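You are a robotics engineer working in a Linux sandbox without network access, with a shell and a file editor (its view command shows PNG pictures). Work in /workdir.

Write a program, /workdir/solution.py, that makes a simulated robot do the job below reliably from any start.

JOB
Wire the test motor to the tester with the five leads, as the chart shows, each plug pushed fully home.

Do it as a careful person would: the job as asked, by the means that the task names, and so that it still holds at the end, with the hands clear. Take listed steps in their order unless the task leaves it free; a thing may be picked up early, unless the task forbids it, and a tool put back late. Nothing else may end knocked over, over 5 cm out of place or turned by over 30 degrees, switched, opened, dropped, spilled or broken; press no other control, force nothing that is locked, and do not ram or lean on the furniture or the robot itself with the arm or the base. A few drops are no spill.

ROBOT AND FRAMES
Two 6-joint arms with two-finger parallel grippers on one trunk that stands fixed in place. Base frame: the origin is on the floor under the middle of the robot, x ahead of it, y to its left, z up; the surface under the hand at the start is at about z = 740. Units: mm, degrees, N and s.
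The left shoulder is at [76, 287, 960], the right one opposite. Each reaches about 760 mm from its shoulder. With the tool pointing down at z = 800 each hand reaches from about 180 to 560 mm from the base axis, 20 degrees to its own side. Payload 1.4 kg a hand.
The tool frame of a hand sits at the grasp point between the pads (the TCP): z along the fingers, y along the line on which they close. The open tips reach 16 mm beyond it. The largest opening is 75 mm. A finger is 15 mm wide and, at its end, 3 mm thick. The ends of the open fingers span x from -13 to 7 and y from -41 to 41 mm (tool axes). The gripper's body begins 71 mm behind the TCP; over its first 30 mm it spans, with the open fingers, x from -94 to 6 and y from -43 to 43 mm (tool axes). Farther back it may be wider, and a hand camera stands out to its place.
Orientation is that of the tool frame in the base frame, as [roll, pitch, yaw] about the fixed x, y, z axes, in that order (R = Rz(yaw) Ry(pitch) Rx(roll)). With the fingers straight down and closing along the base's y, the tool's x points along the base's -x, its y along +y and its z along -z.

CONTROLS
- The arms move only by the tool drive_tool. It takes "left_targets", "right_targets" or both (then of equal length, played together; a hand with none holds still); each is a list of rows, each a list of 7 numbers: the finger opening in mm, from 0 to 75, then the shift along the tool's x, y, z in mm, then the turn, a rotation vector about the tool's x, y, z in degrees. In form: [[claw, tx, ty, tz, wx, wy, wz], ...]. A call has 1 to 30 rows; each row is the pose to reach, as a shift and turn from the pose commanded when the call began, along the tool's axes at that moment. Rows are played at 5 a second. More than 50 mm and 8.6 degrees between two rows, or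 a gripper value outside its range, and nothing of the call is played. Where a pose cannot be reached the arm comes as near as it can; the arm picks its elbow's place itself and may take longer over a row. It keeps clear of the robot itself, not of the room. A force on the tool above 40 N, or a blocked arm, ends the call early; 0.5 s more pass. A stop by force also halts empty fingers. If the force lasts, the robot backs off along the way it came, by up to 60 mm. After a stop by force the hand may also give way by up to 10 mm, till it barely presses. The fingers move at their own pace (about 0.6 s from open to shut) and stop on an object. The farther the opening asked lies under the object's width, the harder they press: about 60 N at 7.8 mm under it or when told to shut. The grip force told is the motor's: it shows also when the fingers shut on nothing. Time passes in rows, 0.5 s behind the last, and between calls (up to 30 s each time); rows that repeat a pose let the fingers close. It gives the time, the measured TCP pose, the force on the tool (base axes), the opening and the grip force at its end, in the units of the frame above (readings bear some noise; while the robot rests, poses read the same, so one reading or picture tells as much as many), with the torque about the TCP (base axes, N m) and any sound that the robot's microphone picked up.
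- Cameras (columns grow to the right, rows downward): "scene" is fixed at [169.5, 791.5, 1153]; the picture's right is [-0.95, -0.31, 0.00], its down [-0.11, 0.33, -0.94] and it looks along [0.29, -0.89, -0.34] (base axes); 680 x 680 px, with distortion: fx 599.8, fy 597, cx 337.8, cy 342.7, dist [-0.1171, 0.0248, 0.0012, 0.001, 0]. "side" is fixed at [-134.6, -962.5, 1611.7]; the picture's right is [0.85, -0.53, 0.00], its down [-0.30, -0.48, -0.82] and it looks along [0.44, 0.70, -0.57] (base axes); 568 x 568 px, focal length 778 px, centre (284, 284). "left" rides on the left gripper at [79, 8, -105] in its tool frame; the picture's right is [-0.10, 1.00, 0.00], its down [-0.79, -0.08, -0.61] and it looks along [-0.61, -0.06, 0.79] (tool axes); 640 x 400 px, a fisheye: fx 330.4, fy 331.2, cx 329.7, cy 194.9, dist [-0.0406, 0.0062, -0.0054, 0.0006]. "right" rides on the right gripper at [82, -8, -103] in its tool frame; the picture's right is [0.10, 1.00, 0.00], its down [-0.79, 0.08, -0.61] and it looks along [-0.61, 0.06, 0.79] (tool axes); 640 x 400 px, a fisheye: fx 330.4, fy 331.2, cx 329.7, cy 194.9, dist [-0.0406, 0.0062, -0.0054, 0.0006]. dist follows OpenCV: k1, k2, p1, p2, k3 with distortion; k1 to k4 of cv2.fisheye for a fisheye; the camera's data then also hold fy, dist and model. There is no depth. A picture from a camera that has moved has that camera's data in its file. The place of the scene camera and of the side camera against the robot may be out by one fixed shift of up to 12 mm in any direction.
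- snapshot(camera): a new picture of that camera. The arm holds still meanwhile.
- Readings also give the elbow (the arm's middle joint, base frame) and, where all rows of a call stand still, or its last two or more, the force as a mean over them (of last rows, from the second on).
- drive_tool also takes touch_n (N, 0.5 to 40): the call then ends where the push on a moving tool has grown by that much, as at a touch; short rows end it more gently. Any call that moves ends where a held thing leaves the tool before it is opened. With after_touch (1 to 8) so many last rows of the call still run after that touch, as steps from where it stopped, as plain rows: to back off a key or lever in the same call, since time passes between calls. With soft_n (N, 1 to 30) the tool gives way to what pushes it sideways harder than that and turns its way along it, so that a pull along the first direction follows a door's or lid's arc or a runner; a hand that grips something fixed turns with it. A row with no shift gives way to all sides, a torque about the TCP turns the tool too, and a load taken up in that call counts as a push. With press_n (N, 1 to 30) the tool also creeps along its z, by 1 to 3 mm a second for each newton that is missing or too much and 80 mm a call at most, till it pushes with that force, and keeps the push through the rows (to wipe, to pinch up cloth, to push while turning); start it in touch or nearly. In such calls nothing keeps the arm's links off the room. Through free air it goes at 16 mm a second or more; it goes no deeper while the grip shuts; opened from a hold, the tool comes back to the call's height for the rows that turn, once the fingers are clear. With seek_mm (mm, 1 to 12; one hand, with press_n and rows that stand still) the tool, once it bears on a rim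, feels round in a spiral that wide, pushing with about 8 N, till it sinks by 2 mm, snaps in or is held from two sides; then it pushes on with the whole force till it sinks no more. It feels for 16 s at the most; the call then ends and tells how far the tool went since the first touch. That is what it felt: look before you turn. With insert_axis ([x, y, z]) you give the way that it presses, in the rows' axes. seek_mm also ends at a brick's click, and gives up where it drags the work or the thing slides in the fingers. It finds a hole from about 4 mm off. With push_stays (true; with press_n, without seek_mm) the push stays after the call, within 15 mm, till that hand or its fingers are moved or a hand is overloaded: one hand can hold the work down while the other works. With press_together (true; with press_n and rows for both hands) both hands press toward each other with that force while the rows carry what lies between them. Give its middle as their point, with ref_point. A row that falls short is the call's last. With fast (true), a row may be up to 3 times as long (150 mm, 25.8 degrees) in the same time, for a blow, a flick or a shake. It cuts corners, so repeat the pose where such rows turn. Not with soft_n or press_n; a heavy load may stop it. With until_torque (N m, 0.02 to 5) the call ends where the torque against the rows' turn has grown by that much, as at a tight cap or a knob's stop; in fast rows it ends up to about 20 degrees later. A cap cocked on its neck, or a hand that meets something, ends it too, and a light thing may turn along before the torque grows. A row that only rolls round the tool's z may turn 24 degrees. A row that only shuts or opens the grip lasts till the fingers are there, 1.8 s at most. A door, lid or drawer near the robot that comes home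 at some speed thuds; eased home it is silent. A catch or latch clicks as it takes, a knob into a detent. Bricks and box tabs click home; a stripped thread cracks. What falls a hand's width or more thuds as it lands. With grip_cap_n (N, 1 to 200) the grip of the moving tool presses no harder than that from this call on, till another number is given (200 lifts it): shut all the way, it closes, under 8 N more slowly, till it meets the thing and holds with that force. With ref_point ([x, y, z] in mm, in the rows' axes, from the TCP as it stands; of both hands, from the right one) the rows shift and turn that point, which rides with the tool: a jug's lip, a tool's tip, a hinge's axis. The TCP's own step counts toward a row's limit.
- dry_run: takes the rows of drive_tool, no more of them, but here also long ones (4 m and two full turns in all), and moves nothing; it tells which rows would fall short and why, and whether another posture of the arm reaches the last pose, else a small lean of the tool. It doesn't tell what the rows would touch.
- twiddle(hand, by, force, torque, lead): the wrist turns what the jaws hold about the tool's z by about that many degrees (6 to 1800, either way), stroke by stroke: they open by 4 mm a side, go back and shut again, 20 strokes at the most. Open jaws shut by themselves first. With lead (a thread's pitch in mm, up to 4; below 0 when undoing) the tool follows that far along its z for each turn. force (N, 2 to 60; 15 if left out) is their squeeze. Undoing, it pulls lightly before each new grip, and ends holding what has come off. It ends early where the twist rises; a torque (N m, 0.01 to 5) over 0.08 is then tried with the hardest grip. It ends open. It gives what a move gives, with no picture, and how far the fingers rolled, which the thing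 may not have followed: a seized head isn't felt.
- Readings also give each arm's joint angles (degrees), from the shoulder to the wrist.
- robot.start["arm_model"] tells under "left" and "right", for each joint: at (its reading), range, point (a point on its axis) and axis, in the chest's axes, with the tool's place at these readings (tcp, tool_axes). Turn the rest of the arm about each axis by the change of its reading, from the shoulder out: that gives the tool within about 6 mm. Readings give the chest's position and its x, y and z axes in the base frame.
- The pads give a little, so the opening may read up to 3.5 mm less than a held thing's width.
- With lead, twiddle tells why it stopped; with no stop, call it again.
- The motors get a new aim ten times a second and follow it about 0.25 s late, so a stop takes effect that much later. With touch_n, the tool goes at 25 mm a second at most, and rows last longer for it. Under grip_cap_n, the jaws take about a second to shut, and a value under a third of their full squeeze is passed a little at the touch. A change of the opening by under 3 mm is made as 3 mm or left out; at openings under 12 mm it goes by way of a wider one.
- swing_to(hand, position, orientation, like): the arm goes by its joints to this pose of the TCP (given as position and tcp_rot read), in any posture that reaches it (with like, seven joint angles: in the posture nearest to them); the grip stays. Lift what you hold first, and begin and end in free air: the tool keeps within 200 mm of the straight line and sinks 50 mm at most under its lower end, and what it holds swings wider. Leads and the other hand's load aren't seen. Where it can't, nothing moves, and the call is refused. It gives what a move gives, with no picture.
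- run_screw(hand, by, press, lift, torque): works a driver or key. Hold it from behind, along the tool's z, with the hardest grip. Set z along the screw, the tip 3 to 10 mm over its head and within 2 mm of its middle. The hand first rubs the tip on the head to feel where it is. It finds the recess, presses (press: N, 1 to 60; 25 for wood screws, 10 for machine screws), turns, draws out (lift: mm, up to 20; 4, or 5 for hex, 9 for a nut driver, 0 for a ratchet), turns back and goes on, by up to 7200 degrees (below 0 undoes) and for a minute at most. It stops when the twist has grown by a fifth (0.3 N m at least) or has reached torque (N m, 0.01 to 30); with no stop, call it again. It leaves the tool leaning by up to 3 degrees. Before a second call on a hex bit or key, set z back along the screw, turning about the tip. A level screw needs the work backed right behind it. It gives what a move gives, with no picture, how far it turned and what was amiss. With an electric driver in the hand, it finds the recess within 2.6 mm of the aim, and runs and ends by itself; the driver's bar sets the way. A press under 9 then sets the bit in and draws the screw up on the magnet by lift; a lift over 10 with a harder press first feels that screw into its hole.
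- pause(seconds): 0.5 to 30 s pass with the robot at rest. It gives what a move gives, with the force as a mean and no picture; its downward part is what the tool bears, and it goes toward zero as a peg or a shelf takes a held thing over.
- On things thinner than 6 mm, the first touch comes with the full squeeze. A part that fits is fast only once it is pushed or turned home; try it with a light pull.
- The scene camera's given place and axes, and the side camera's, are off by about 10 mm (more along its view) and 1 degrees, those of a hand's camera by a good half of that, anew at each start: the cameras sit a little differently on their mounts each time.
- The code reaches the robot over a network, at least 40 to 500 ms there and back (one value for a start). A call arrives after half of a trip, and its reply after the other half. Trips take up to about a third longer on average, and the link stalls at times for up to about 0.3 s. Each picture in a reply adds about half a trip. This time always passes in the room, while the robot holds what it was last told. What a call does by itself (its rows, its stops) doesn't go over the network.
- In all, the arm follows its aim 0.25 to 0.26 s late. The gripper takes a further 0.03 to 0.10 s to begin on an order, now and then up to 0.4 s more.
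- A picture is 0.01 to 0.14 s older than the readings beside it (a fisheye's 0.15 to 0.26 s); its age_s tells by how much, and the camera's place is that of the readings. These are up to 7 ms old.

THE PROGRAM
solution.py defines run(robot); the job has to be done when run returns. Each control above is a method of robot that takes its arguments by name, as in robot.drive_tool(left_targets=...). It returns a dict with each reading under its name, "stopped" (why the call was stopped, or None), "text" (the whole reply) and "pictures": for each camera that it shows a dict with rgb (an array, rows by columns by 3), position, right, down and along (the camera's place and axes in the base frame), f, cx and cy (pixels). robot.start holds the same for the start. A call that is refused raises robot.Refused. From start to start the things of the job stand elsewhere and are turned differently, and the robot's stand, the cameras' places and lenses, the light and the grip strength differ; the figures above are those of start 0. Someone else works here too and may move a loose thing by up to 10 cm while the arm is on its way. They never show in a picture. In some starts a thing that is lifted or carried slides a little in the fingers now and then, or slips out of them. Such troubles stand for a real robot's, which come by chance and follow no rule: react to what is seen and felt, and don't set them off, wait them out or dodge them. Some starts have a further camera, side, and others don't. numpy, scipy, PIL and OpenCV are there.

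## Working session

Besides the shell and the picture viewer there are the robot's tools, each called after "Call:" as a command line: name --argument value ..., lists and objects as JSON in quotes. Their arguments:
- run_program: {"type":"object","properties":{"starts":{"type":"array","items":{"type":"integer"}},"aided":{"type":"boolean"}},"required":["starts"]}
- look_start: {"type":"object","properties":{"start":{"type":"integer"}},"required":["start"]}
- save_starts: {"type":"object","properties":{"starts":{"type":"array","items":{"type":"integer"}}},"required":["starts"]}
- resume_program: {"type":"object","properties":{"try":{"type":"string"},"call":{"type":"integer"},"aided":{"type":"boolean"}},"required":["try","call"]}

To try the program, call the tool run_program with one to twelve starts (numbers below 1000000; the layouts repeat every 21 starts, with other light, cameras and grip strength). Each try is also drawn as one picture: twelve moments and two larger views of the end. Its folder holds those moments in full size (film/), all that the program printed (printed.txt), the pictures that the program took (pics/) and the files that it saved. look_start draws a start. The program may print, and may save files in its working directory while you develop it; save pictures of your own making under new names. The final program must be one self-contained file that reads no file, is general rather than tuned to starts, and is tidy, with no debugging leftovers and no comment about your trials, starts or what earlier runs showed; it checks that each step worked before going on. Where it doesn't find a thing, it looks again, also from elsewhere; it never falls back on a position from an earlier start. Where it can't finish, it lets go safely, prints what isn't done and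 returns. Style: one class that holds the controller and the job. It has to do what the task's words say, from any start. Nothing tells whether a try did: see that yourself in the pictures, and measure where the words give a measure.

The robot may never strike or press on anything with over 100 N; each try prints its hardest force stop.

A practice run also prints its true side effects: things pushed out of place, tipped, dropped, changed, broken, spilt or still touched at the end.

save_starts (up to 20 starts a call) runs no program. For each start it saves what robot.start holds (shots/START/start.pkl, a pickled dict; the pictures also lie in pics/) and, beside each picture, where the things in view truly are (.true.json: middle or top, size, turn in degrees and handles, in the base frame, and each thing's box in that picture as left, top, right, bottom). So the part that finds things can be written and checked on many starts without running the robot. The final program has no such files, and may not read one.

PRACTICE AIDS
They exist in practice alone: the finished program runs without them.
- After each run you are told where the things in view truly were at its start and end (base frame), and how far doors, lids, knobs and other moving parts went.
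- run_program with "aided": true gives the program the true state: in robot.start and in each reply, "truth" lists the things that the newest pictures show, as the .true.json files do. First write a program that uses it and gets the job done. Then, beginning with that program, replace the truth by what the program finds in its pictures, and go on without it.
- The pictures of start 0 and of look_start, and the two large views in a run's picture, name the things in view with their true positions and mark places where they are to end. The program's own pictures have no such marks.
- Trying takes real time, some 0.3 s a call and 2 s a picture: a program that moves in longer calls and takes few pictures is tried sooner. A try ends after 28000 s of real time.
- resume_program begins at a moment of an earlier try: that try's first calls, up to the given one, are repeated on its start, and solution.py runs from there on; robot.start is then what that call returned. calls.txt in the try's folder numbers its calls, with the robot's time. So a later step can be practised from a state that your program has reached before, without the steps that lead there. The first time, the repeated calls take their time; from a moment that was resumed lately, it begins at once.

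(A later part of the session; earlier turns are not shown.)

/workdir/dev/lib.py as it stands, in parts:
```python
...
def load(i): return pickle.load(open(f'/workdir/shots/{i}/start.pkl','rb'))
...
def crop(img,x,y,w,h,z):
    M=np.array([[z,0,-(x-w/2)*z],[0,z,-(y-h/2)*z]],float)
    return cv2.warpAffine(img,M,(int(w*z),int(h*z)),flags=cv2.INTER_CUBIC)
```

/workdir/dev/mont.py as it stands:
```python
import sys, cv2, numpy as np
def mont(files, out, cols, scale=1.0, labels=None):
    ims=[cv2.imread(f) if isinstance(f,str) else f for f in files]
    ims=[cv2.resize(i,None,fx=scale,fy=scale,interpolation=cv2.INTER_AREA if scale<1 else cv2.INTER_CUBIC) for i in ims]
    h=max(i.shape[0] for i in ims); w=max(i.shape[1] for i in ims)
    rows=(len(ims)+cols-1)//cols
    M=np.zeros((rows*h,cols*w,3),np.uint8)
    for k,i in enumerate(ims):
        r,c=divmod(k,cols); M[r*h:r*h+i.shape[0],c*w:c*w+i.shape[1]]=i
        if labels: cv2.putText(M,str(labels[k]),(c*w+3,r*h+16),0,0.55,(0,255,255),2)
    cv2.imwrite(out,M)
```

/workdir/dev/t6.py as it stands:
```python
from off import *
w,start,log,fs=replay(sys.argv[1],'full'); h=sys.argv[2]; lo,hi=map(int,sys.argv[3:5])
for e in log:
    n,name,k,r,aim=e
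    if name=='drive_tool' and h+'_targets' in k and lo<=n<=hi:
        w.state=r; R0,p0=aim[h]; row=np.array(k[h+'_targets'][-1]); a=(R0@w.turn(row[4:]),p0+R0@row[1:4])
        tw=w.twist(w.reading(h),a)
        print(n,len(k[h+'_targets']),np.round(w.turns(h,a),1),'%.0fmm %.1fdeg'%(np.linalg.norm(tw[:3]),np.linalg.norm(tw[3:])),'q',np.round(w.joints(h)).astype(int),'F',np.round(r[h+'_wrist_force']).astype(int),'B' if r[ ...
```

```bash
cd /workdir/dev && (python3 t6.py 021_start0 right 45 52; python3 t6.py 021_start0 right 125 127;python3 t6.py 021_start0 right 154 156; python3 t6.py 021_start0 right 502 506;  python3 t6.py 021_start0 left 467 471) | cut -c1-170; python3 - <<'E'
import pickle
log=pickle.load(open('/workdir/runs/021_start0/log.pkl','rb'))
for n in (50,): 
    e=log[n-1]; print(e[2]); print(e[3]['text'][:900])
E
```

```text
45 5 [-0.2  0.4 -0.6 -0.9 -0.2 -0.4] 7mm 1.1deg q [  4  26 124 -10  93   4] F [-2  1 -1]  
46 6 [-0.3  0.1 -1.4 -3.9 -0.2 -0.3] 28mm 5.2deg q [  4  26 123 -10  94   4] F [-6  0  1]  
47 4 [-0.2  0.1 -2.  -5.8 -0.1 -0.2] 41mm 7.7deg q [  4  26 123  -9  93   4] F [-7  1  1]  
48 5 [-0.1 -0.3 -3.  -8.6  0.2 -0.1] 65mm 11.9deg q [  4  27 122 -10  93   4] F [-9  0 -1]  
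49 5 [ -0.3  -0.3  -4.6 -14.    0.3  -0.1] 101mm 18.9deg q [  4  28 121  -9  93   4] F [-14   0   0]  
50 4 [ -0.4  -0.6  -5.2 -19.4   0.6  -0.3] 131mm 25.2deg q [  4  28 120  -8  93   4] F [ 2  1 -3] B ['stops so far', 'stopped in row 4 (right hand)']
51 10 [  0.2  -5.7  14.1 -19.    0.2   0.1] 6mm 10.6deg q [  4  33 106  11  93   4] F [-17   0  13]  ['right_still pressing with', 'stops so far']
52 4 [  0.2  -7.9  17.3 -22.3   0.3  -0.6] 4mm 12.8deg q [ 4 41 89 34 93  5] F [-22   1  11]  ['stops so far']
125 5 [-0.8 -0.3 -2.6 -8.7  1.1 -0.2] 61mm 11.6deg q [ 18  29 118  -8 103  16] F [-7  0 -2]  ['stops so far']
126 5 [ -1.2  -0.2  -4.5 -13.    1.7  -0.2] 95mm 17.8deg q [ 18  30 118  -8 103  16] F [-14  -1   1]  ['stops so far']
127 4 [ -1.4  -0.9  -4.7 -17.6   3.2  -0.5] 122mm 23.4deg q [ 18  30 116  -6 102  16] F [ 2  0 -2] B ['heard', 'stops so far', 'stopped in row 4 (right hand)']
154 5 [-1.1 -0.  -2.5 -7.9  2.6 -0.2] 56mm 10.8deg q [ 29  36 105   2 108  26] F [-6  0  0]  ['stops so far']
155 5 [ -2.   -0.2  -3.4 -13.4   3.5  -0.2] 89mm 17.6deg q [ 29  37 103   4 109  25] F [-14  -2   1]  ['stops so far']
156 4 [ -2.5  -0.8  -3.7 -17.    5.1  -0.4] 113mm 22.6deg q [ 29  37 103   4 108  26] F [ 2  1 -2] B ['heard', 'stops so far', 'stopped in row 4 (right hand)']
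502 4 [-1.6 -0.5 -1.4 -8.1  4.9 -1.5] 55mm 10.9deg q [ 43  53  73  22 116  38] F [-10  -2   0]  ['stops so far']
503 5 [ -2.8  -0.7  -1.6 -13.6   6.8  -1.9] 86mm 17.3deg q [ 43  54  71  24 116  38] F [-14  -2   1]  ['stops so far']
504 3 [ -3.5  -0.9  -2.1 -16.4   8.5  -1.6] 105mm 21.5deg q [ 43  54  71  24 116  38] F [-18  -1   0]  ['stops so far']
505 10 [ -3.6  -1.7  -0.3 -18.1   7.8  -1.9] 104mm 21.6deg q [ 43  54  69  26 117  38] F [-16   2   4]  ['heard', 'stops so far']
506 8 [-0.4  0.1 -0.4  0.1  1.1 -0.8] 8mm 1.3deg q [ 43  54  69  26 116  39] F [-2  1  2]  ['stops so far']
467 5 [-1.  -0.6 -2.6 -8.2  2.4 -0.4] 62mm 11.7deg q [ 24  33 110  -2 103  17] F [-6  1 -2]  ['stops so far']
468 5 [ -1.6  -0.3  -4.5 -12.9   3.5  -0.3] 97mm 18.3deg q [ 24  34 110  -1 103  17] F [-13   0  -1]  ['stops so far']
469 4 [ -2.2  -0.8  -4.7 -18.5   5.2  -0.6] 127mm 24.9deg q [ 24  34 109   1 102  17] F [-1 -1  1] B ['stops so far', 'stopped in row 4 (left hand)']
470 10 [  0.6  -2.9   7.7 -10.4   0.9   0.1] 3mm 5.7deg q [ 24  37 101  11 101  17] F [-29   7  12]  ['left_still pressing with', 'stops so far']
471 3 [-0.3  0.3  0.1 -0.8  0.  -0.4] 3mm 0.4deg q [ 24  36 101  12 101  17] F [-2 -1  3] B ['stops so far', 'stopped in row 2 (left hand)']
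{'right_targets': [[0.0, -8.892389569090586, 0.39595883060060943, 0.8988038871536649, -0.055389968331305064, -1.685846884370344, 0.11507927283270375], [0.0, -17.78477913818102, 0.7919176612012128, 1.7976077743072874, -0.11077993666261027, -3.37169376874069, 0.230158545665407], [0.0, -26.677168707271605, 1.187876491801822, 2.696411661460952, -0.16616990499391537, -5.057540653111037, 0.3452378184981108], [0.0, -26.677168707271605, 1.187876491801822, 2.696411661460952, -0.16616990499391548, -5.057540653111036, 0.34523781849811086]]}
time_s: 96.4
left_position: [269.1, 485.7, 957.6]
left_tcp_rot: [179.7, 12.2, 177.4]
left_wrist_force: [-0.1, -0.6, -0.1]
left_torque: [0.04, -0.01, 0.01]
left_finger_gap: 0.0
left_grip_force: 46.7
left_joint angles: [-40.4, 0.3, 0.0, 108.3, 62.2, 81.9, -42.4]
left_elbow: [75.9, 313.9, 1224.1]
right_position: [502.1, -275.8, 804.8]
right_tcp_rot: [179.6, 39.7, 178.4]
right_wrist_force: [1.8, 0.9, -2.9]
right_torque: [-0.05, 0.0, -0.03]
right_finger_gap: 11.5
right_grip_force: 60.0
right_joint angles: [3.8, 27.7, 0.0, 120.3, -7.6, 93.0, 4.2]
right_elbow: [202.0, -289.8, 1194.0]
right joints allow a turn about the tool's z of: [110.0, -120.0]
chest position: [0.1, 0.0, 960.0]
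chest axes: [[1.0, 0.0, -0.0001], [0.0, 1.0, 0.0], [0.0001, 0.0, 1.0]]
stops so far: 1
stopped in row 4 (right hand): the arm was blocked; the commanded pose is now the measured one
```

```bash
cd /workdir/dev && cat > zoom.py <<'E'
from off import *
import os
# zoom.py RUN cols zoom w h cx cy n...   (crop of the picture turned upright; picture number = call number)
run=sorted(glob.glob('/workdir/runs/%s*'%sys.argv[1]))[-1]; cols=int(sys.argv[2]); z=float(sys.argv[3]); W,H,cx,cy=map(int,sys.argv[4:8]); ims=[]; L=[]
for n in sys.argv[8:]:
    f=glob.glob(run+'/pics/%03d_*.png'%int(n))[0]; im=cv2.imread(f)[::-1,::-1]
    off=(-8 if 'left' in f else 28)
    im=(255*(im/255.)**.75).astype(np.uint8); ims.append(crop(im,cx+off,cy,W,H,z)); L.append(os.path.basename(f)[:-4])
mont(ims,'/workdir/view/a.png',cols,1,L)
E
python3 zoom.py 021_start0 6 2.2 110 150 310 270 64 71 201 368 394 35 40 42 44 53 79 95 146 150 158 294 296 312; (python3 t6.py 015_start0 left 0 100 || true) 2>&1 | tail -5 | cut -c1-150
```

```text
59 4 [-3.5  2.1 -9.8 -7.4  7.1  3.1] 105mm 19.7deg q [ 39  48  85  13 113  30] F [-17   3   1]  
61 3 [ -4.8  -1.9   0.2 -18.5   2.4  -5.1] 103mm 19.2deg q [ 39  47  85  12 112  28] F [-16  -1   5]  
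63 3 [ -3.2   0.4  -4.9 -12.4   7.7   2.2] 100mm 20.9deg q [ 39  47  85  12 112  28] F [-17   1   2]  
65 5 [ -4.2  -0.6  -4.1 -18.1   8.6   0.2] 128mm 25.9deg q [ 39  47  85  12 112  29] F [-19   1   1]  
67 10 [ -3.6  -3.    2.8 -23.9   7.9   0.1] 112mm 26.4deg q [ 38  50  79  20 112  28] F [-24   3   5]  ['left_still pressing with']Traceback (most recent call last):
  File "/workdir/dev/zoom.py", line 6, in <module>
    f=glob.glob(run+'/pics/%03d_*.png'%int(n))[0]; im=cv2.imread(f)[::-1,::-1]
      ~~~~~~~~~~~~~~~~~~~~~~~~~~~~~~~~~~~~~~~~^^^
IndexError: list index out of range
```

View /workdir/view/a.png

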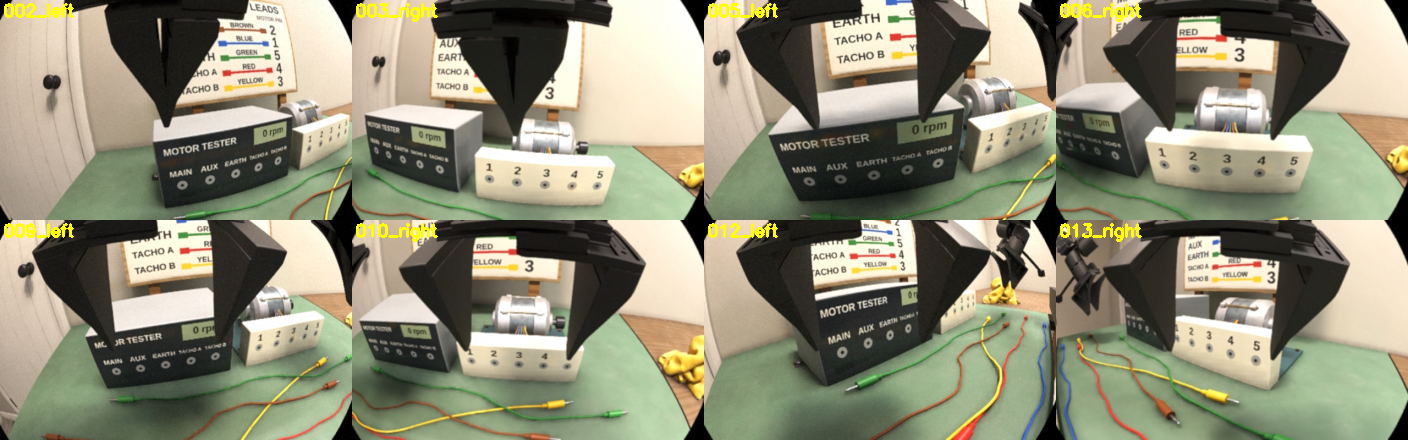

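```bash
cd /workdir && wc -l dev/*.py && cat dev/build.sh
```

```text
    17 dev/an1.py
    32 dev/an2.py
    26 dev/an3.py
    23 dev/an4.py
    27 dev/an5.py
    21 dev/an6.py
    12 dev/an7.py
    37 dev/ba0.py
    57 dev/base.py
   616 dev/core.py
    53 dev/dbg.py
    10 dev/exp.py
    23 dev/fing.py
  1172 dev/full.py
    48 dev/lib.py
    11 dev/mont.py
    52 dev/off.py
    57 dev/p_chart.py
   318 dev/p_job.py
   128 dev/p_plan.py
    17 dev/plot.py
    18 dev/show.py
    13 dev/t2.py
    17 dev/t3.py
     8 dev/t4.py
    11 dev/t5.py
     8 dev/t6.py
    12 dev/t7.py
    17 dev/t_plan.py
     9 dev/zoom.py
  2870 total
#!/bin/bash
cd /workdir/dev
cat core.py p_chart.py p_plan.py p_job.py dbg.py > full.py
cat full.py ${1:-exp.py} > ../solution.py
python3 -c "import full"
```

```bash
cd /workdir && cat dev/core.py
```

```text
"""Wire the test motor to the tester with five banana leads, guided by the hand cameras."""
import itertools
from types import SimpleNamespace

import cv2
import numpy as np
from scipy.optimize import least_squares, linear_sum_assignment
from scipy.spatial.transform import Rotation


class Unfinished(Exception):
    """The job cannot go on."""


class Wiring:
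    HANDS = ("left", "right")
    PANELS = ("tester", "motor")
    JOINTS = [0, 1, 3, 4, 5, 6]
    STIFFNESS = np.radians([80, 80, 80, 10, 10, 10]) * 1000  # N mm per degree
    FRICTION = np.array([0.3, 0.8, 0.6, 0.5, 0.55, 0.5])  # degrees that each joint trails its command
    UP = np.array([0.0, 0.0, 1.0])
    TABLE = 740.0
    SOCKET_Z = TABLE + 45.0
    STAND_EDGE = 178.0
    PITCH, RING, HOLE, LABEL_RISE = 45.0, 7.0, 2.1, 22.0
    LABEL_WIDTH = {"tester": 22, "motor": 11}
    RADIUS, HALF, PIN = 6.5, 15.0, 16.0
    LYING_Z = TABLE + RADIUS
    FINGERTIP = np.array([6.5, 0.0, 16.0])
    TILT, HOVER = 38.0, 30.0
    # The bulk behind each row of sockets, as boxes from the middle socket.
    BOXES = {"tester": [((0, -125, -45), (200, 125, 75))],
             "motor": [((0, -115, -45), (200, 115, 40)), ((35, -90, -45), (200, 110, 95))]}
    GRIP_GAP = 10.0, 13.0
    # Viewpoints over the bench: offset from a panel, tilt of the hand, finger gap.
    OVERVIEWS = [((-190, 140, 175), 0, 0), ((-110, 90, 165), 5, 0), ((-200, 60, 125), -14, 75), ((-150, 270, 165), 0, 75),
                 ((-120, -20, 150), 12, 75), ((-230, 200, 150), 0, 0)]
    # Where the pin feels for the hole, sideways and upwards from where it is seen.
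    PROBES = [(0, 0), (0, 2), (0, -2), (2, 0), (-2, 0), (0, 4), (0, -4), (2, 2.5), (-2, 2.5), (2, -2.5), (-2, -2.5)]
    BENCH_RGB = np.array([112.0, 132.5, 105.0])
    # Per colour: hue range, least saturation, and the RGB mix that brings out its outline.
    COLOURS = {"brown": (13, 31, 0.38, (1, -1, 0)), "red": (-12, 11, 0.48, (1, -1, 0)),
               "yellow": (35, 70, 0.40, (0.5, 0.5, -1)), "green": (104, 138, 0.34, (-0.5, 1, -0.5)),
               "blue": (200, 240, 0.38, (-0.5, -0.5, 1))}

    def __init__(self, robot):
        self.robot = robot
        self.state = robot.start
        self.model = robot.start["arm_model"]
        self.aim = {h: self.reading(h) for h in self.HANDS}
        self.opening = {h: 75.0 for h in self.HANDS}
        self.offsets = {h: np.zeros(6) for h in self.HANDS}
        self.mount, self.gain, self.panels, self.labels, self.filled = {}, {}, {}, {}, {}
        self.sightings, self.adrift, self.stand_edge = [], set(), self.STAND_EDGE
        self.chart, self.clutter, self.snapped = {}, np.zeros((0, 2)), False
        for h in self.HANDS:
            picture = robot.start["pictures"][h]
            R, p = self.reading(h)
            axes = Rotation.from_matrix(np.array([picture[k] for k in ("right", "down", "along")]).T)
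            self.mount[h] = R.T @ axes.as_matrix(), R.T @ (picture["position"] - p)
            self.gain[h] = np.ones(3)

    # ------------------------------------------------------------------ geometry

    @staticmethod
    def turn(degrees):
        return cv2.Rodrigues(np.radians(np.asarray(degrees, float)))[0]

    @staticmethod
    def turned(R):
        return Rotation.from_matrix(R).as_rotvec(degrees=True)

    @staticmethod
    def unit(v):
        return v / np.linalg.norm(v, axis=-1, keepdims=True)

    def frame(self, yaw, pitch=0.0, roll=0.0):
        """Axes whose x points along a heading, raised by pitch."""
        return self.turn([0, 0, yaw]) @ self.turn([0, -pitch, 0]) @ self.turn([roll, 0, 0])

    def tool(self, yaw, tilt, roll=0.0):
        """Fingers down, then leant towards the heading by tilt and rolled about the heading."""
        return self.frame(yaw, 0, roll) @ self.turn([0, -tilt, 0]) @ np.diag([-1.0, 1.0, -1.0])

    def shifted(self, pose, twist):
        return self.turn(twist[3:]) @ pose[0], pose[1] + twist[:3]

    def twist(self, start, end):
        return np.r_[end[1] - start[1], self.turned(end[0] @ start[0].T)]

    @staticmethod
    def compose(outer, inner):
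        return outer[0] @ inner[0], outer[1] + outer[0] @ inner[1]

    @staticmethod
    def inverse(pose):
        return pose[0].T, -pose[0].T @ pose[1]

    @staticmethod
    def heading(pose):
        return np.degrees(np.arctan2(pose[0][1, 0], pose[0][0, 0]))

    # ------------------------------------------------------------------ arm model

    def joints(self, hand):
        return np.array(self.state[hand + "_joint angles"])[self.JOINTS]

    def chain(self, hand, q):
        """Tool pose and Jacobian (per degree) at the joint angles q."""
        model = self.model[hand]
        R, t, points, axes = np.eye(3), np.array(self.state["chest position"]), [], []
        for angle, j in zip(q, self.JOINTS):
            point, axis = np.array(model["point"][j]), self.unit(np.array(model["axis"][j]))
            points.append(R @ point + t)
            axes.append(R @ axis)
            step = self.turn(axis * (angle - model["at"][j]))
            R, t = R @ step, t + R @ (point - step @ point)
        tcp = R @ model["tcp"] + t
        jacobian = np.c_[np.radians(np.cross(axes, tcp - points)), axes].T
        return (R @ np.array(model["tool_axes"]).T, tcp), jacobian

    def solve(self, hand, pose):
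        """Joint angles for a pose, and the degrees left to the nearest joint limit."""
        low, high = np.array(self.model[hand]["range"])[self.JOINTS].T
        side = 1 if hand == "left" else -1
        bearing = np.degrees(np.arctan2(300 - side * pose[1][1], pose[1][0] - 60))
        q = np.array([bearing, 35.0, 105.0, 35.0, 90.0, 0.0])
        weight = np.array([1, 1, 1, 3, 3, 3.0])
        for _ in range(30):
            reached, jacobian = self.chain(hand, q)
            error, jacobian = self.twist(reached, pose) * weight, jacobian * weight[:, None]
            if np.linalg.norm(error) < 0.3:
                return q, min(np.min(q - low), np.min(high - q), q[2] - 18)
            step = np.linalg.solve(jacobian.T @ jacobian + 0.02 * np.eye(6), jacobian.T @ error)
            q += step * min(1, 30 / np.abs(step).max())
        return q, -90.0

    def reading(self, hand):
        R = Rotation.from_euler("xyz", self.state[hand + "_tcp_rot"], degrees=True).as_matrix()
        return R, np.array(self.state[hand + "_position"], float)

    def pose(self, hand):
        """Where the tool is, with the joints' calibrated offsets added to the reading."""
        return self.shifted(self.reading(hand), self.chain(hand, self.joints(hand))[1] @ self.offsets[hand])

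    # ------------------------------------------------------------------ pictures

    def look(self, hand):
        return self.view(hand, self.robot.snapshot(camera=hand)["pictures"][hand])

    def view(self, hand, picture):
        rgb = cv2.GaussianBlur(picture["rgb"].astype(np.float32), (0, 0), 0.7) * self.gain[hand]
        view = SimpleNamespace(hand=hand, rgb=rgb.astype(np.float32), tool=self.pose(hand),
                               reading=self.reading(hand), jacobian=self.chain(hand, self.joints(hand))[1],
                               gap=self.state[hand + "_finger_gap"], dist=picture["dist"],
                               focal=np.array([picture["f"], picture["fy"]]),
                               centre=np.array([picture["cx"], picture["cy"]]))
        view.grey = np.log(view.rgb.mean(axis=2) + 12)
        return view

    def camera(self, view):
        (R, p), (Rc, pc) = view.tool, self.mount[view.hand]
        return R @ Rc, p + R @ pc

    @staticmethod
    def bend(view, angle):
        return 1 + sum(k * angle ** (2 * n + 2) for n, k in enumerate(view.dist))

    def project(self, view, points):
        R, p = self.camera(view)
        local = (points - p) @ R
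        off = np.hypot(local[..., :1], local[..., 1:2]) + 1e-9
        angle = np.minimum(np.arctan2(off, local[..., 2:]), 1.5)
        return view.centre + view.focal * local[..., :2] / off * angle * self.bend(view, angle)

    def rays(self, view, pixels):
        flat = (pixels - view.centre) / view.focal
        off = angle = np.linalg.norm(flat, axis=-1, keepdims=True) + 1e-9
        for _ in range(6):
            angle = off / self.bend(view, angle)
        return np.concatenate([flat / off * np.sin(angle), np.cos(angle)], axis=-1) @ self.camera(view)[0].T

    def on_level(self, view, pixels, z):
        origin, rays = self.camera(view)[1], self.rays(view, pixels)
        return origin + rays * (z - origin[2]) / np.minimum(rays[..., 2:], -0.02)

    @staticmethod
    def sample(image, pixels, outside=0.0):
        grid = pixels.reshape(-1, pixels.shape[-2], 2).astype(np.float32)
        values = cv2.remap(image, grid, None, cv2.INTER_LINEAR, borderValue=[outside] * 4)
        return values.reshape(pixels.shape[:-1] + image.shape[2:])

    def balance(self, view):
        """Set the camera's colour gains so that the bench top shows its known colour."""
        hue, saturation, value = cv2.split(cv2.cvtColor(view.rgb, cv2.COLOR_RGB2HSV))
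        bench = (hue > 70) & (hue < 170) & (saturation > 0.12) & (value > 60) & (value < 220)
        seen = np.median(view.rgb[bench], axis=0)
        change = self.BENCH_RGB / seen * seen.sum() / self.BENCH_RGB.sum()
        self.gain[view.hand] = self.gain[view.hand] * change
        view.rgb = (view.rgb * change).astype(np.float32)

    def mask(self, rgb, colour):
        low, high, least, _ = self.COLOURS[colour]
        hue, saturation, value = cv2.split(cv2.cvtColor(rgb, cv2.COLOR_RGB2HSV))
        found = ((hue - low) % 360 < high - low) & (saturation > least) & (value * saturation > 17)
        return found.astype(np.float32)

    def edges(self, image, pixels, normals, reach):
        """Along each normal: where the image falls most steeply, and by how much per pixel."""
        steps = np.arange(-reach - 1.5, reach + 1.6, 0.5)
        profile = self.sample(image, pixels[:, None] + normals[:, None] * steps[:, None], np.nan)
        fall = np.nan_to_num(profile[:, :-2] - profile[:, 2:])
        steps = steps[1:-1]
        liking = np.exp(-0.5 * (steps / (reach + 0.5)) ** 2)
        peak = 2 + np.argmax((fall * liking)[:, 2:-2], axis=1)
        window = peak[:, None] + np.arange(-2, 3)
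        near = np.take_along_axis(fall, window, axis=1)
        weight = np.maximum(near - 0.6 * near[:, 2:3], 0) + 1e-9
        return (weight * steps[window]).sum(axis=1) / weight.sum(axis=1), near[:, 2]

    def fit(self, view, outline, sigma, reaches):
        """Adjust a model until its outline lies on the picture's edges.

        outline(x) gives a function from parameters to 3D points, and per point: a point just
        outside the outline, a step along it, the image to search and the least fall that counts.
        Returns the parameters and which points found their edge."""
        x = np.zeros(len(sigma))
        for reach in reaches:
            place, beyond, along, image, least = outline(x)
            points = place(x)
            pixels = self.project(view, points)
            normals = self.unit(self.project(view, points + along) - pixels)[:, ::-1] * [1, -1]
            normals *= np.sign(np.sum((self.project(view, beyond) - pixels) * normals, axis=1))[:, None]
            shift, fall = self.edges(image, pixels, normals, reach)
            seen = fall > (least(pixels + normals * shift[:, None], normals) if callable(least) else least)
            slopes = np.array([np.sum((self.project(view, place(x + 0.01 * s * e)) - pixels) * normals, axis=1)
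                               for s, e in zip(sigma, np.eye(len(x)))]).T * 100
            step = np.zeros(len(x))
            for _ in range(6):
                miss = shift - slopes @ step
                weight = seen / (1 + (miss / (0.3 * reach)) ** 2)
                step = np.linalg.solve((slopes.T * weight) @ slopes + np.eye(len(x)),
                                       (slopes.T * weight) @ shift - x / sigma)
            x = x + step * sigma
        return x, seen & (np.abs(miss) < 1.0)

    # ------------------------------------------------------------------ fingers

    def calibrate_mount(self, view):
        """Correct the camera's place on the hand from the outline of the open fingers."""
        R, p = view.tool
        lines = [((6.5, 3, 14), (6.5, 8, -13), (0, 1, 0)), ((6.5, 8, -13), (6.5, 17, -35), (0, 1, 0)),
                 ((-6.3, 0, 14), (-35, 0, -19), (0, -1, 0)), ((6.5, 0.5, 16), (6.5, 2.5, 16), (0, 0, 1))]
        points, beyond, along = [], [], []
        for side in (1, -1):
            for (a, b, out), count in zip(lines, (14, 10, 18, 5)):
                line = np.linspace(a, b, count) + [0, view.gap / 2, 0]
                points.append(line * [1, side, 1])
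                beyond.append((line + out) * [1, side, 1])
                along.append(np.tile(np.subtract(b, a) * [1, side, 1] * 0.02, (count, 1)))
        points, beyond, along = (np.vstack(v) @ R.T for v in (points, beyond, along))
        Rc = self.camera(view)[0]
        span = np.arange(-16, 16.1, 1.0)
        shifts = np.stack(np.meshgrid(span, span, span[::4]), axis=-1).reshape(-1, 1, 3) @ Rc.T
        outward = beyond - points
        contrast = [self.sample(view.grey, self.project(view, p + shifts + points + outward * s)) for s in (1, -1)]
        start = p + shifts[np.argmax(np.clip(contrast[0] - contrast[1], -0.2, 0.5).sum(axis=1)), 0]
        x, found = self.fit(view, lambda x: (lambda y: start + y + points, start + x + beyond, along, -view.grey, 0.05),
                            np.full(3, 5.0), (4, 3, 2, 2))
        if found.mean() > 0.55:
            self.mount[view.hand] = self.mount[view.hand][0], self.mount[view.hand][1] - R.T @ (start + x - p)
        return found.mean()

    # ------------------------------------------------------------------ plugs

    def silhouette(self, eye, back, front, radius):
        """Outline of a cylinder along x as seen from eye: points, points beyond them, steps along it."""
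        facing = np.arctan2(eye[2], eye[1])
        limb = np.arccos(radius / max(np.hypot(eye[1], eye[2]), radius + 0.1))
        rows = []
        for angle in (facing - limb, facing + limb):
            radial = np.array([0, np.cos(angle), np.sin(angle)])
            rows += [([s, 0, 0] + radius * radial, radial, [0.3, 0, 0]) for s in np.linspace(back + 1, front - 1, 14)]
        for end, sign in ((back, -1), (front, 1)):
            cap_seen = sign * (eye[0] - end) > 0
            first, last = (facing + limb, facing - limb + 2 * np.pi) if cap_seen else (facing - limb, facing + limb)
            for angle in np.linspace(first, last, 18)[1:-1]:
                radial = np.array([0, np.cos(angle), np.sin(angle)])
                rows.append(([end, 0, 0] + (radius - 0.3) * radial, radial + [sign, 0, 0],
                             [0, -0.3 * radial[2], 0.3 * radial[1]]))
        points, outward, along = (np.array(v, float) for v in zip(*rows))
        return points, points + 0.3 * outward, along
< truncated lines 293-361 >
...ug[0])

    # ------------------------------------------------------------------ motion

    def rows(self, hand, path):
        R0, p0 = self.aim[hand]
        return {hand + "_targets": [[float(self.opening[hand]), *(R0.T @ (p - p0)).tolist(), *self.turned(R0.T @ R).tolist()]
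                                    for R, p in path]}

    def drive(self, hand, path, **options):
        """Play a list of commanded poses; tells whether the arm got through them."""
        for first in range(0, len(path), 30):
            part = path[first:first + 30]
            self.state = self.robot.drive_tool(**self.rows(hand, part), **options)
            self.aim[hand] = part[-1]
            self.snapped |= "snap" in str(self.state.get("heard"))
            if self.state["stopped"] or "out of reach" in self.state["text"]:
                self.note("STOP", hand, self.state["stopped"], [v for k, v in self.state.items() if "out of reach" in k])
                self.aim[hand] = self.reading(hand)
                self.adrift.add(hand)
                return False
        return True

    def line(self, start, end, step=45.0):
        twist = self.twist(start, end)
        count = int(max(np.linalg.norm(twist[:3]) / step, np.linalg.norm(twist[3:]) / 8.0)) + 1
        return [self.shifted(start, twist * k / count) for k in range(1, count + 1)]

    def moved(self, hand, turns):
        """The pose that the hand would read with its joints turned from where they are."""
        q = self.joints(hand)
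        return self.shifted(self.reading(hand), self.twist(self.chain(hand, q)[0], self.chain(hand, q + turns)[0]))

    def turns(self, hand, pose):
        """The joint turns that lead from the hand's reading to a nearby pose."""
        turns = np.zeros(6)
        for _ in range(4):
            jacobian = self.chain(hand, self.joints(hand) + turns)[1]
            step = np.linalg.solve(jacobian.T @ jacobian + 1e-4 * np.eye(6), jacobian.T @ self.twist(self.moved(hand, turns), pose))
            turns += step * min(1, 15 / (np.abs(step).max() + 1e-9))
        return turns

    def turns_to(self, hand, pose):
        """The joint turns that take the tool to a nearby true pose."""
        return self.turns(hand, self.shifted(pose, -self.twist(self.reading(hand), self.pose(hand))))

    def glide(self, hand, end, step, **options):
        """Command a straight line and let the arm come to rest."""
        return self.drive(hand, self.line(self.aim[hand], end, step) + [end] * 2, **options)

    def ease(self, hand, pose, step=8.0, **options):
        """Go straight to a nearby true pose, commanding as much more as the joints' friction holds back."""
        turns = self.turns_to(hand, pose)
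        return self.glide(hand, self.moved(hand, turns + np.clip(turns / 0.3, -1, 1) * self.FRICTION), step, **options)

    def travel(self, hand, goal, held=None):
        """Swing the arm by its joints to a true pose, over whatever stands in the way."""
        start, gap = self.pose(hand), max(self.opening[hand], self.state[hand + "_finger_gap"])
        first, last = self.joints(hand) + self.offsets[hand], self.solve(hand, goal)[0]
        needed, best = min(8, self.clearance([start, goal], gap, held).min() - 2), (-np.inf, None)
        for height, back in itertools.product((0, 55, 80, 120, 160, 200), (0, 35)):
            corners = [first]
            for R, p in (start, goal):
                rise = self.TABLE + height - (p + R @ self.FINGERTIP)[2]
                q, margin = self.solve(hand, (R, p + [-back * (p[0] > self.front() - 100), 0, max(rise, 0)]))
                corners += [q] if margin > 2 and (rise > 0 or back) else []
            path = self.joint_path(hand, corners + [last], 22 if held else 36)
            poses = [self.chain(hand, q)[0] for q in path]
            tips = [(p + R @ self.FINGERTIP)[2] - self.TABLE for R, p in poses]
            room = min(self.clearance(poses, gap, held).min(), needed + min(tips) + 3 - min(tips[0], tips[-1], 45))
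            best = max(best, (room, path), key=lambda option: option[0])
            if room >= needed:
                break
        self.note("travel", hand, len(best[1]), "room %.0f need %.0f" % (best[0], needed), height, back)
        poses = [self.chain(hand, q - self.offsets[hand])[0] for q in best[1]]
        lag, rows = self.twist(poses[0], self.aim[hand]), [self.aim[hand]]
        for share, pose in zip(np.linspace(1, 0, len(poses))[1:], poses[1:]):
            rows += self.line(rows[-1], self.shifted(pose, lag * share))
        return self.drive(hand, rows[1:] + rows[-1:] * 3)

    def joint_path(self, hand, corners, step):
        path = corners[:1]
        for a, b in zip(corners, corners[1:]):
            twist = np.abs(self.chain(hand, (a + b) / 2)[1] @ (b - a))
            count = int(max(np.linalg.norm(twist[:3]) / step, np.linalg.norm(twist[3:]) / 6)) + 1
            path += list(np.linspace(a, b, count + 1)[1:])
        return path

    def grip(self, hand, opening):
        self.opening[hand] = opening
        self.drive(hand, [self.aim[hand]] * 3)
        return self.state[hand + "_finger_gap"]

    def realign(self, hand):
        """After an interrupted move, command the pose that the hand reads, so that its aim is known again."""
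        if hand in self.adrift:
            self.adrift.remove(hand)
            pose, position, orientation = self.reading(hand), self.state[hand + "_position"], self.state[hand + "_tcp_rot"]
            try:
                self.state = self.robot.swing_to(hand=hand, position=list(position), orientation=list(orientation),
                                                 like=list(self.state[hand + "_joint angles"]))
                self.aim[hand] = pose
            except self.robot.Refused:
                pass

    # ------------------------------------------------------------------ sockets

    def socket(self, panel, index):
        R, p = self.panels[panel]
        return p + R[:, 1] * self.PITCH * (2 - index)

    def ring_template(self, panel, per_mm):
        half = int(round(10 * per_mm))
        radius = np.hypot(*np.mgrid[-half:half + 1, -half:half + 1]) / per_mm
        levels = (0.2, 1.0, 0.0) if panel == "tester" else (0.0, 0.55, 1.0)
        return np.interp(radius, (self.HOLE - 0.7, self.HOLE + 0.7, self.RING - 0.7, self.RING + 0.7),
                         (levels[0], levels[1], levels[1], levels[2])).astype(np.float32)

    def face(self, pose, width, height, per_mm):
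        """Grid of points on an upright face, as someone in front of it sees them."""
        down, right = np.mgrid[-height * per_mm:height * per_mm + 1, -width * per_mm:width * per_mm + 1] / per_mm
        return pose[1] - right[..., None] * pose[0][:, 1] - down[..., None] * pose[0][:, 2]

    def find_panel(self, view, panel):
        """Search a picture for the panel's row of five rings; its rough pose, or None."""
        eye = self.camera(view)[1]
        grid = self.face((np.eye(3), eye + [330, 0, -160]), 420, 130, 1)
        flat = self.sample(view.grey, self.project(view, grid))
        score = np.max([cv2.matchTemplate(cv2.copyMakeBorder(flat, *[len(t) // 2] * 4, cv2.BORDER_REPLICATE), t,
                                          cv2.TM_CCOEFF_NORMED)
                        for t in (self.ring_template(panel, scale) for scale in (0.75, 0.9, 1.1, 1.35))], axis=0)
        contrast = cv2.dilate(flat, np.ones((17, 17))) - cv2.erode(flat, np.ones((17, 17)))
        peaks = np.argwhere((score == cv2.dilate(score, np.ones((15, 15)))) & (score > 0.5) & (contrast > 0.25))
        peaks = peaks[np.argsort(-score[tuple(peaks.T)])[:60]]
        best = 0.0, None
        for a in peaks:
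            for b in peaks:
                rise, length = b - a
                if 110 < length < 290 and abs(rise) < 0.15 * length:
                    gaps = np.linalg.norm((np.linspace(a, b, 5)[:, None] - peaks) * [2, 1], axis=2)
                    total = score[tuple(peaks[gaps.argmin(axis=1)].T)].sum()
                    if gaps.min(axis=1).max() < 0.035 * length and total > best[0]:
                        middle = grid[tuple(peaks[gaps[2].argmin()])]
                        best = total, eye + (middle - eye) * 4 * self.PITCH / np.hypot(rise, length)
        return None if best[0] < 3.2 else (np.eye(3), best[1])

    def past_hand(self, view, plug=None):
        """Where a picture is not hidden by the fingers or a held plug."""
        R, p = view.tool
        hidden = np.zeros(view.grey.shape, np.uint8)
        tip = [(6.5, 0, 16), (6.5, 3, 16), (-4.5, 0, 16), (-4.5, 3, 16), (6.5, 8, -13), (6.5, 0, -13), (-30, 0, -13)]
        root = [(6.5, 8, -13), (6.5, 0, -13), (-30, 0, -13), (-66, 0, -46), (6.5, 0, -60), (6.5, 28, -60)]
        solids = [p + ((np.array(part) + [0, view.gap / 2, 0]) * [1, side, 1]) @ R.T
                  for part in (tip, root) for side in (1, -1)]
        if plug:
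            circle = np.array([[0, np.cos(a), np.sin(a)] for a in np.radians(range(0, 360, 20))])
            for back, front, radius in ((-self.HALF, self.HALF, self.RADIUS), (0, self.HALF + self.PIN, 2)):
                solids.append(plug[1] + np.vstack([circle * radius + [s, 0, 0] for s in (back, front)]) @ plug[0].T)
        for solid in solids:
            cv2.fillConvexPoly(hidden, cv2.convexHull(self.project(view, solid).round().astype(np.int32)), 1)
        return 1 - hidden.astype(np.float32)

    def clear_view(self, view, plug=None):
        """Where a picture can show the panels: no finger, lead or plug in front."""
        plain = np.ptp(view.rgb, axis=2) < 0.4 * view.rgb.max(axis=2) + 14
        return cv2.erode(self.past_hand(view, plug) * plain, np.ones((3, 3)))

    def mark(self, key):
        """Middle of a socket's ring, (panel, index), or of the label over it, (panel, index, "label")."""
        return self.socket(*key[:2]) + self.UP * self.LABEL_RISE * (len(key) > 2)

    def find_marks(self, view, panel, reach, plug=None):
        """Pixels of a panel's free rings and its labels, searched within reach of where they are expected."""
        clear, scores, grids = self.clear_view(view, plug), {}, {}
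        templates = {(panel, index): self.ring_template(panel, 2) for index in range(5) if (panel, index) not in self.filled}
        templates.update({key: label for key, label in self.labels.items() if key[0] == panel})
        for key, template in templates.items():
            rows, columns = np.array(template.shape) // 2
            pixels = self.project(view, self.face((self.panels[panel][0], self.mark(key)),
                                                  reach + columns // 2, reach + rows // 2, 2))
            flat, weight = self.sample(view.grey, pixels), self.sample(clear, pixels)
            flat -= flat.mean()

            def summed(image, kernel):
                return cv2.matchTemplate(image, kernel, cv2.TM_CCORR).astype(float)

            ones = np.ones_like(template)
            count = summed(weight, ones) + 1e-3
            mean_i, mean_t = summed(weight * flat, ones) / count, summed(weight, template) / count
            var_i = np.maximum(summed(weight * flat ** 2, ones) / count - mean_i ** 2, 0) + 0.05 ** 2
            var_t = np.maximum(summed(weight, template ** 2) / count - mean_t ** 2, 0) + 0.05 ** 2
            match = (summed(weight * flat, template) / count - mean_i * mean_t) / np.sqrt(var_i * var_t)
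            enough = template.size * (0.7 if key in self.labels else 0.25)
            scores[key] = (match * np.minimum(count / enough, 1)).astype(np.float32)
            grids[key] = pixels[rows:-rows, columns:-columns].astype(np.float32)
        size = 2 * int(reach / 2 + 2) + 1
        together = sum(np.maximum(cv2.dilate(s, np.ones((size, size))) - 0.4, 0) ** 2 for s in scores.values())
        middle = np.array(np.unravel_index(np.argmax(cv2.GaussianBlur(together, (0, 0), 2)), together.shape))
        near = np.abs(np.moveaxis(np.indices(together.shape), 0, 2) - middle).max(axis=2) <= size // 2 + 1
        near[[0, -1]] = near[:, [0, -1]] = False
        marks = {}
        for key, score in scores.items():
            r, c = np.unravel_index(np.argmax(np.where(near, score, -1)), score.shape)
            if score[r, c] > 0.68 and score[r, c] >= score[r - 1:r + 2, c - 1:c + 2].max():
                fine = [0.5 * (a - b) / (a + b - 2 * score[r, c] - 1e-9)
                        for a, b in (score[r, [c - 1, c + 1]], score[[r - 1, r + 1], c])]
                marks[key] = self.sample(grids[key], np.array([[[c + fine[0], r + fine[1]]]]))[0, 0]
        return marks

    def sight(self, view, reach):
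        """Note the rings that a picture shows, for the calibration."""
        seen = {}
        for panel in self.panels:
            rings = self.find_marks(view, panel, reach)
            seen.update(rings if len(rings) >= 3 else {})
        if seen:
            self.sightings.append((view, seen))

    def calibrate_arms(self):
        """Find the joints' offsets and the panels' places that explain all sightings of the rings."""

        def misses(x):
            self.offsets = dict(zip(self.HANDS, x[:12].reshape(2, 6)))
            for name, (px, py, yaw) in zip(self.PANELS, x[12:18].reshape(2, 3)):
                self.panels[name] = self.frame(yaw), np.array([px, py, self.SOCKET_Z])
            result = [x[:12] / np.tile([0.7, 0.7, 0.7, 2, 2, 2], 2), x[[14, 17]] / 8, x[18:] / 0.2]
            for (view, seen), play in zip(self.sightings, x[18:].reshape(-1, 6)):
                view.tool = self.shifted(view.reading, view.jacobian @ (self.offsets[view.hand] + play))
                result.append(self.softened(self.mark_misses(view, seen) / 0.4))
            return np.concatenate(result)

        places = [(*self.panels[name][1][:2], self.heading(self.panels[name])) for name in self.PANELS]
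        start = np.r_[self.offsets["left"], self.offsets["right"], np.ravel(places), np.zeros(6 * len(self.sightings))]
        misses(least_squares(misses, start, max_nfev=25).x)
        self.stand_edge = self.STAND_EDGE + np.mean([view.tool[1][0] - view.reading[1][0] for view, _ in self.sightings])

    def mark_misses(self, view, seen):
        return (self.project(view, np.array([self.mark(key) for key in seen])) - list(seen.values())).ravel()

    @staticmethod
    def softened(miss):
        return miss / (1 + (miss / 3) ** 2) ** 0.25

    def locate(self, view, panel, reach, plug=None):
        """Correct a view's tool pose by the panel's marks that it shows, and return these."""
        start, sigma = view.tool, np.array([6, 6, 6, 0.7, 0.4, 0.7])
        seen = self.find_marks(view, panel, reach, plug and self.compose(view.tool, plug))

        def misses(x):
            view.tool = self.shifted(start, x * sigma)
            return np.r_[x, self.softened(self.mark_misses(view, seen) / 0.3)]

        if len(seen) < 2:
            return {}
        misses(least_squares(misses, np.zeros(6)).x)
        return seen
```

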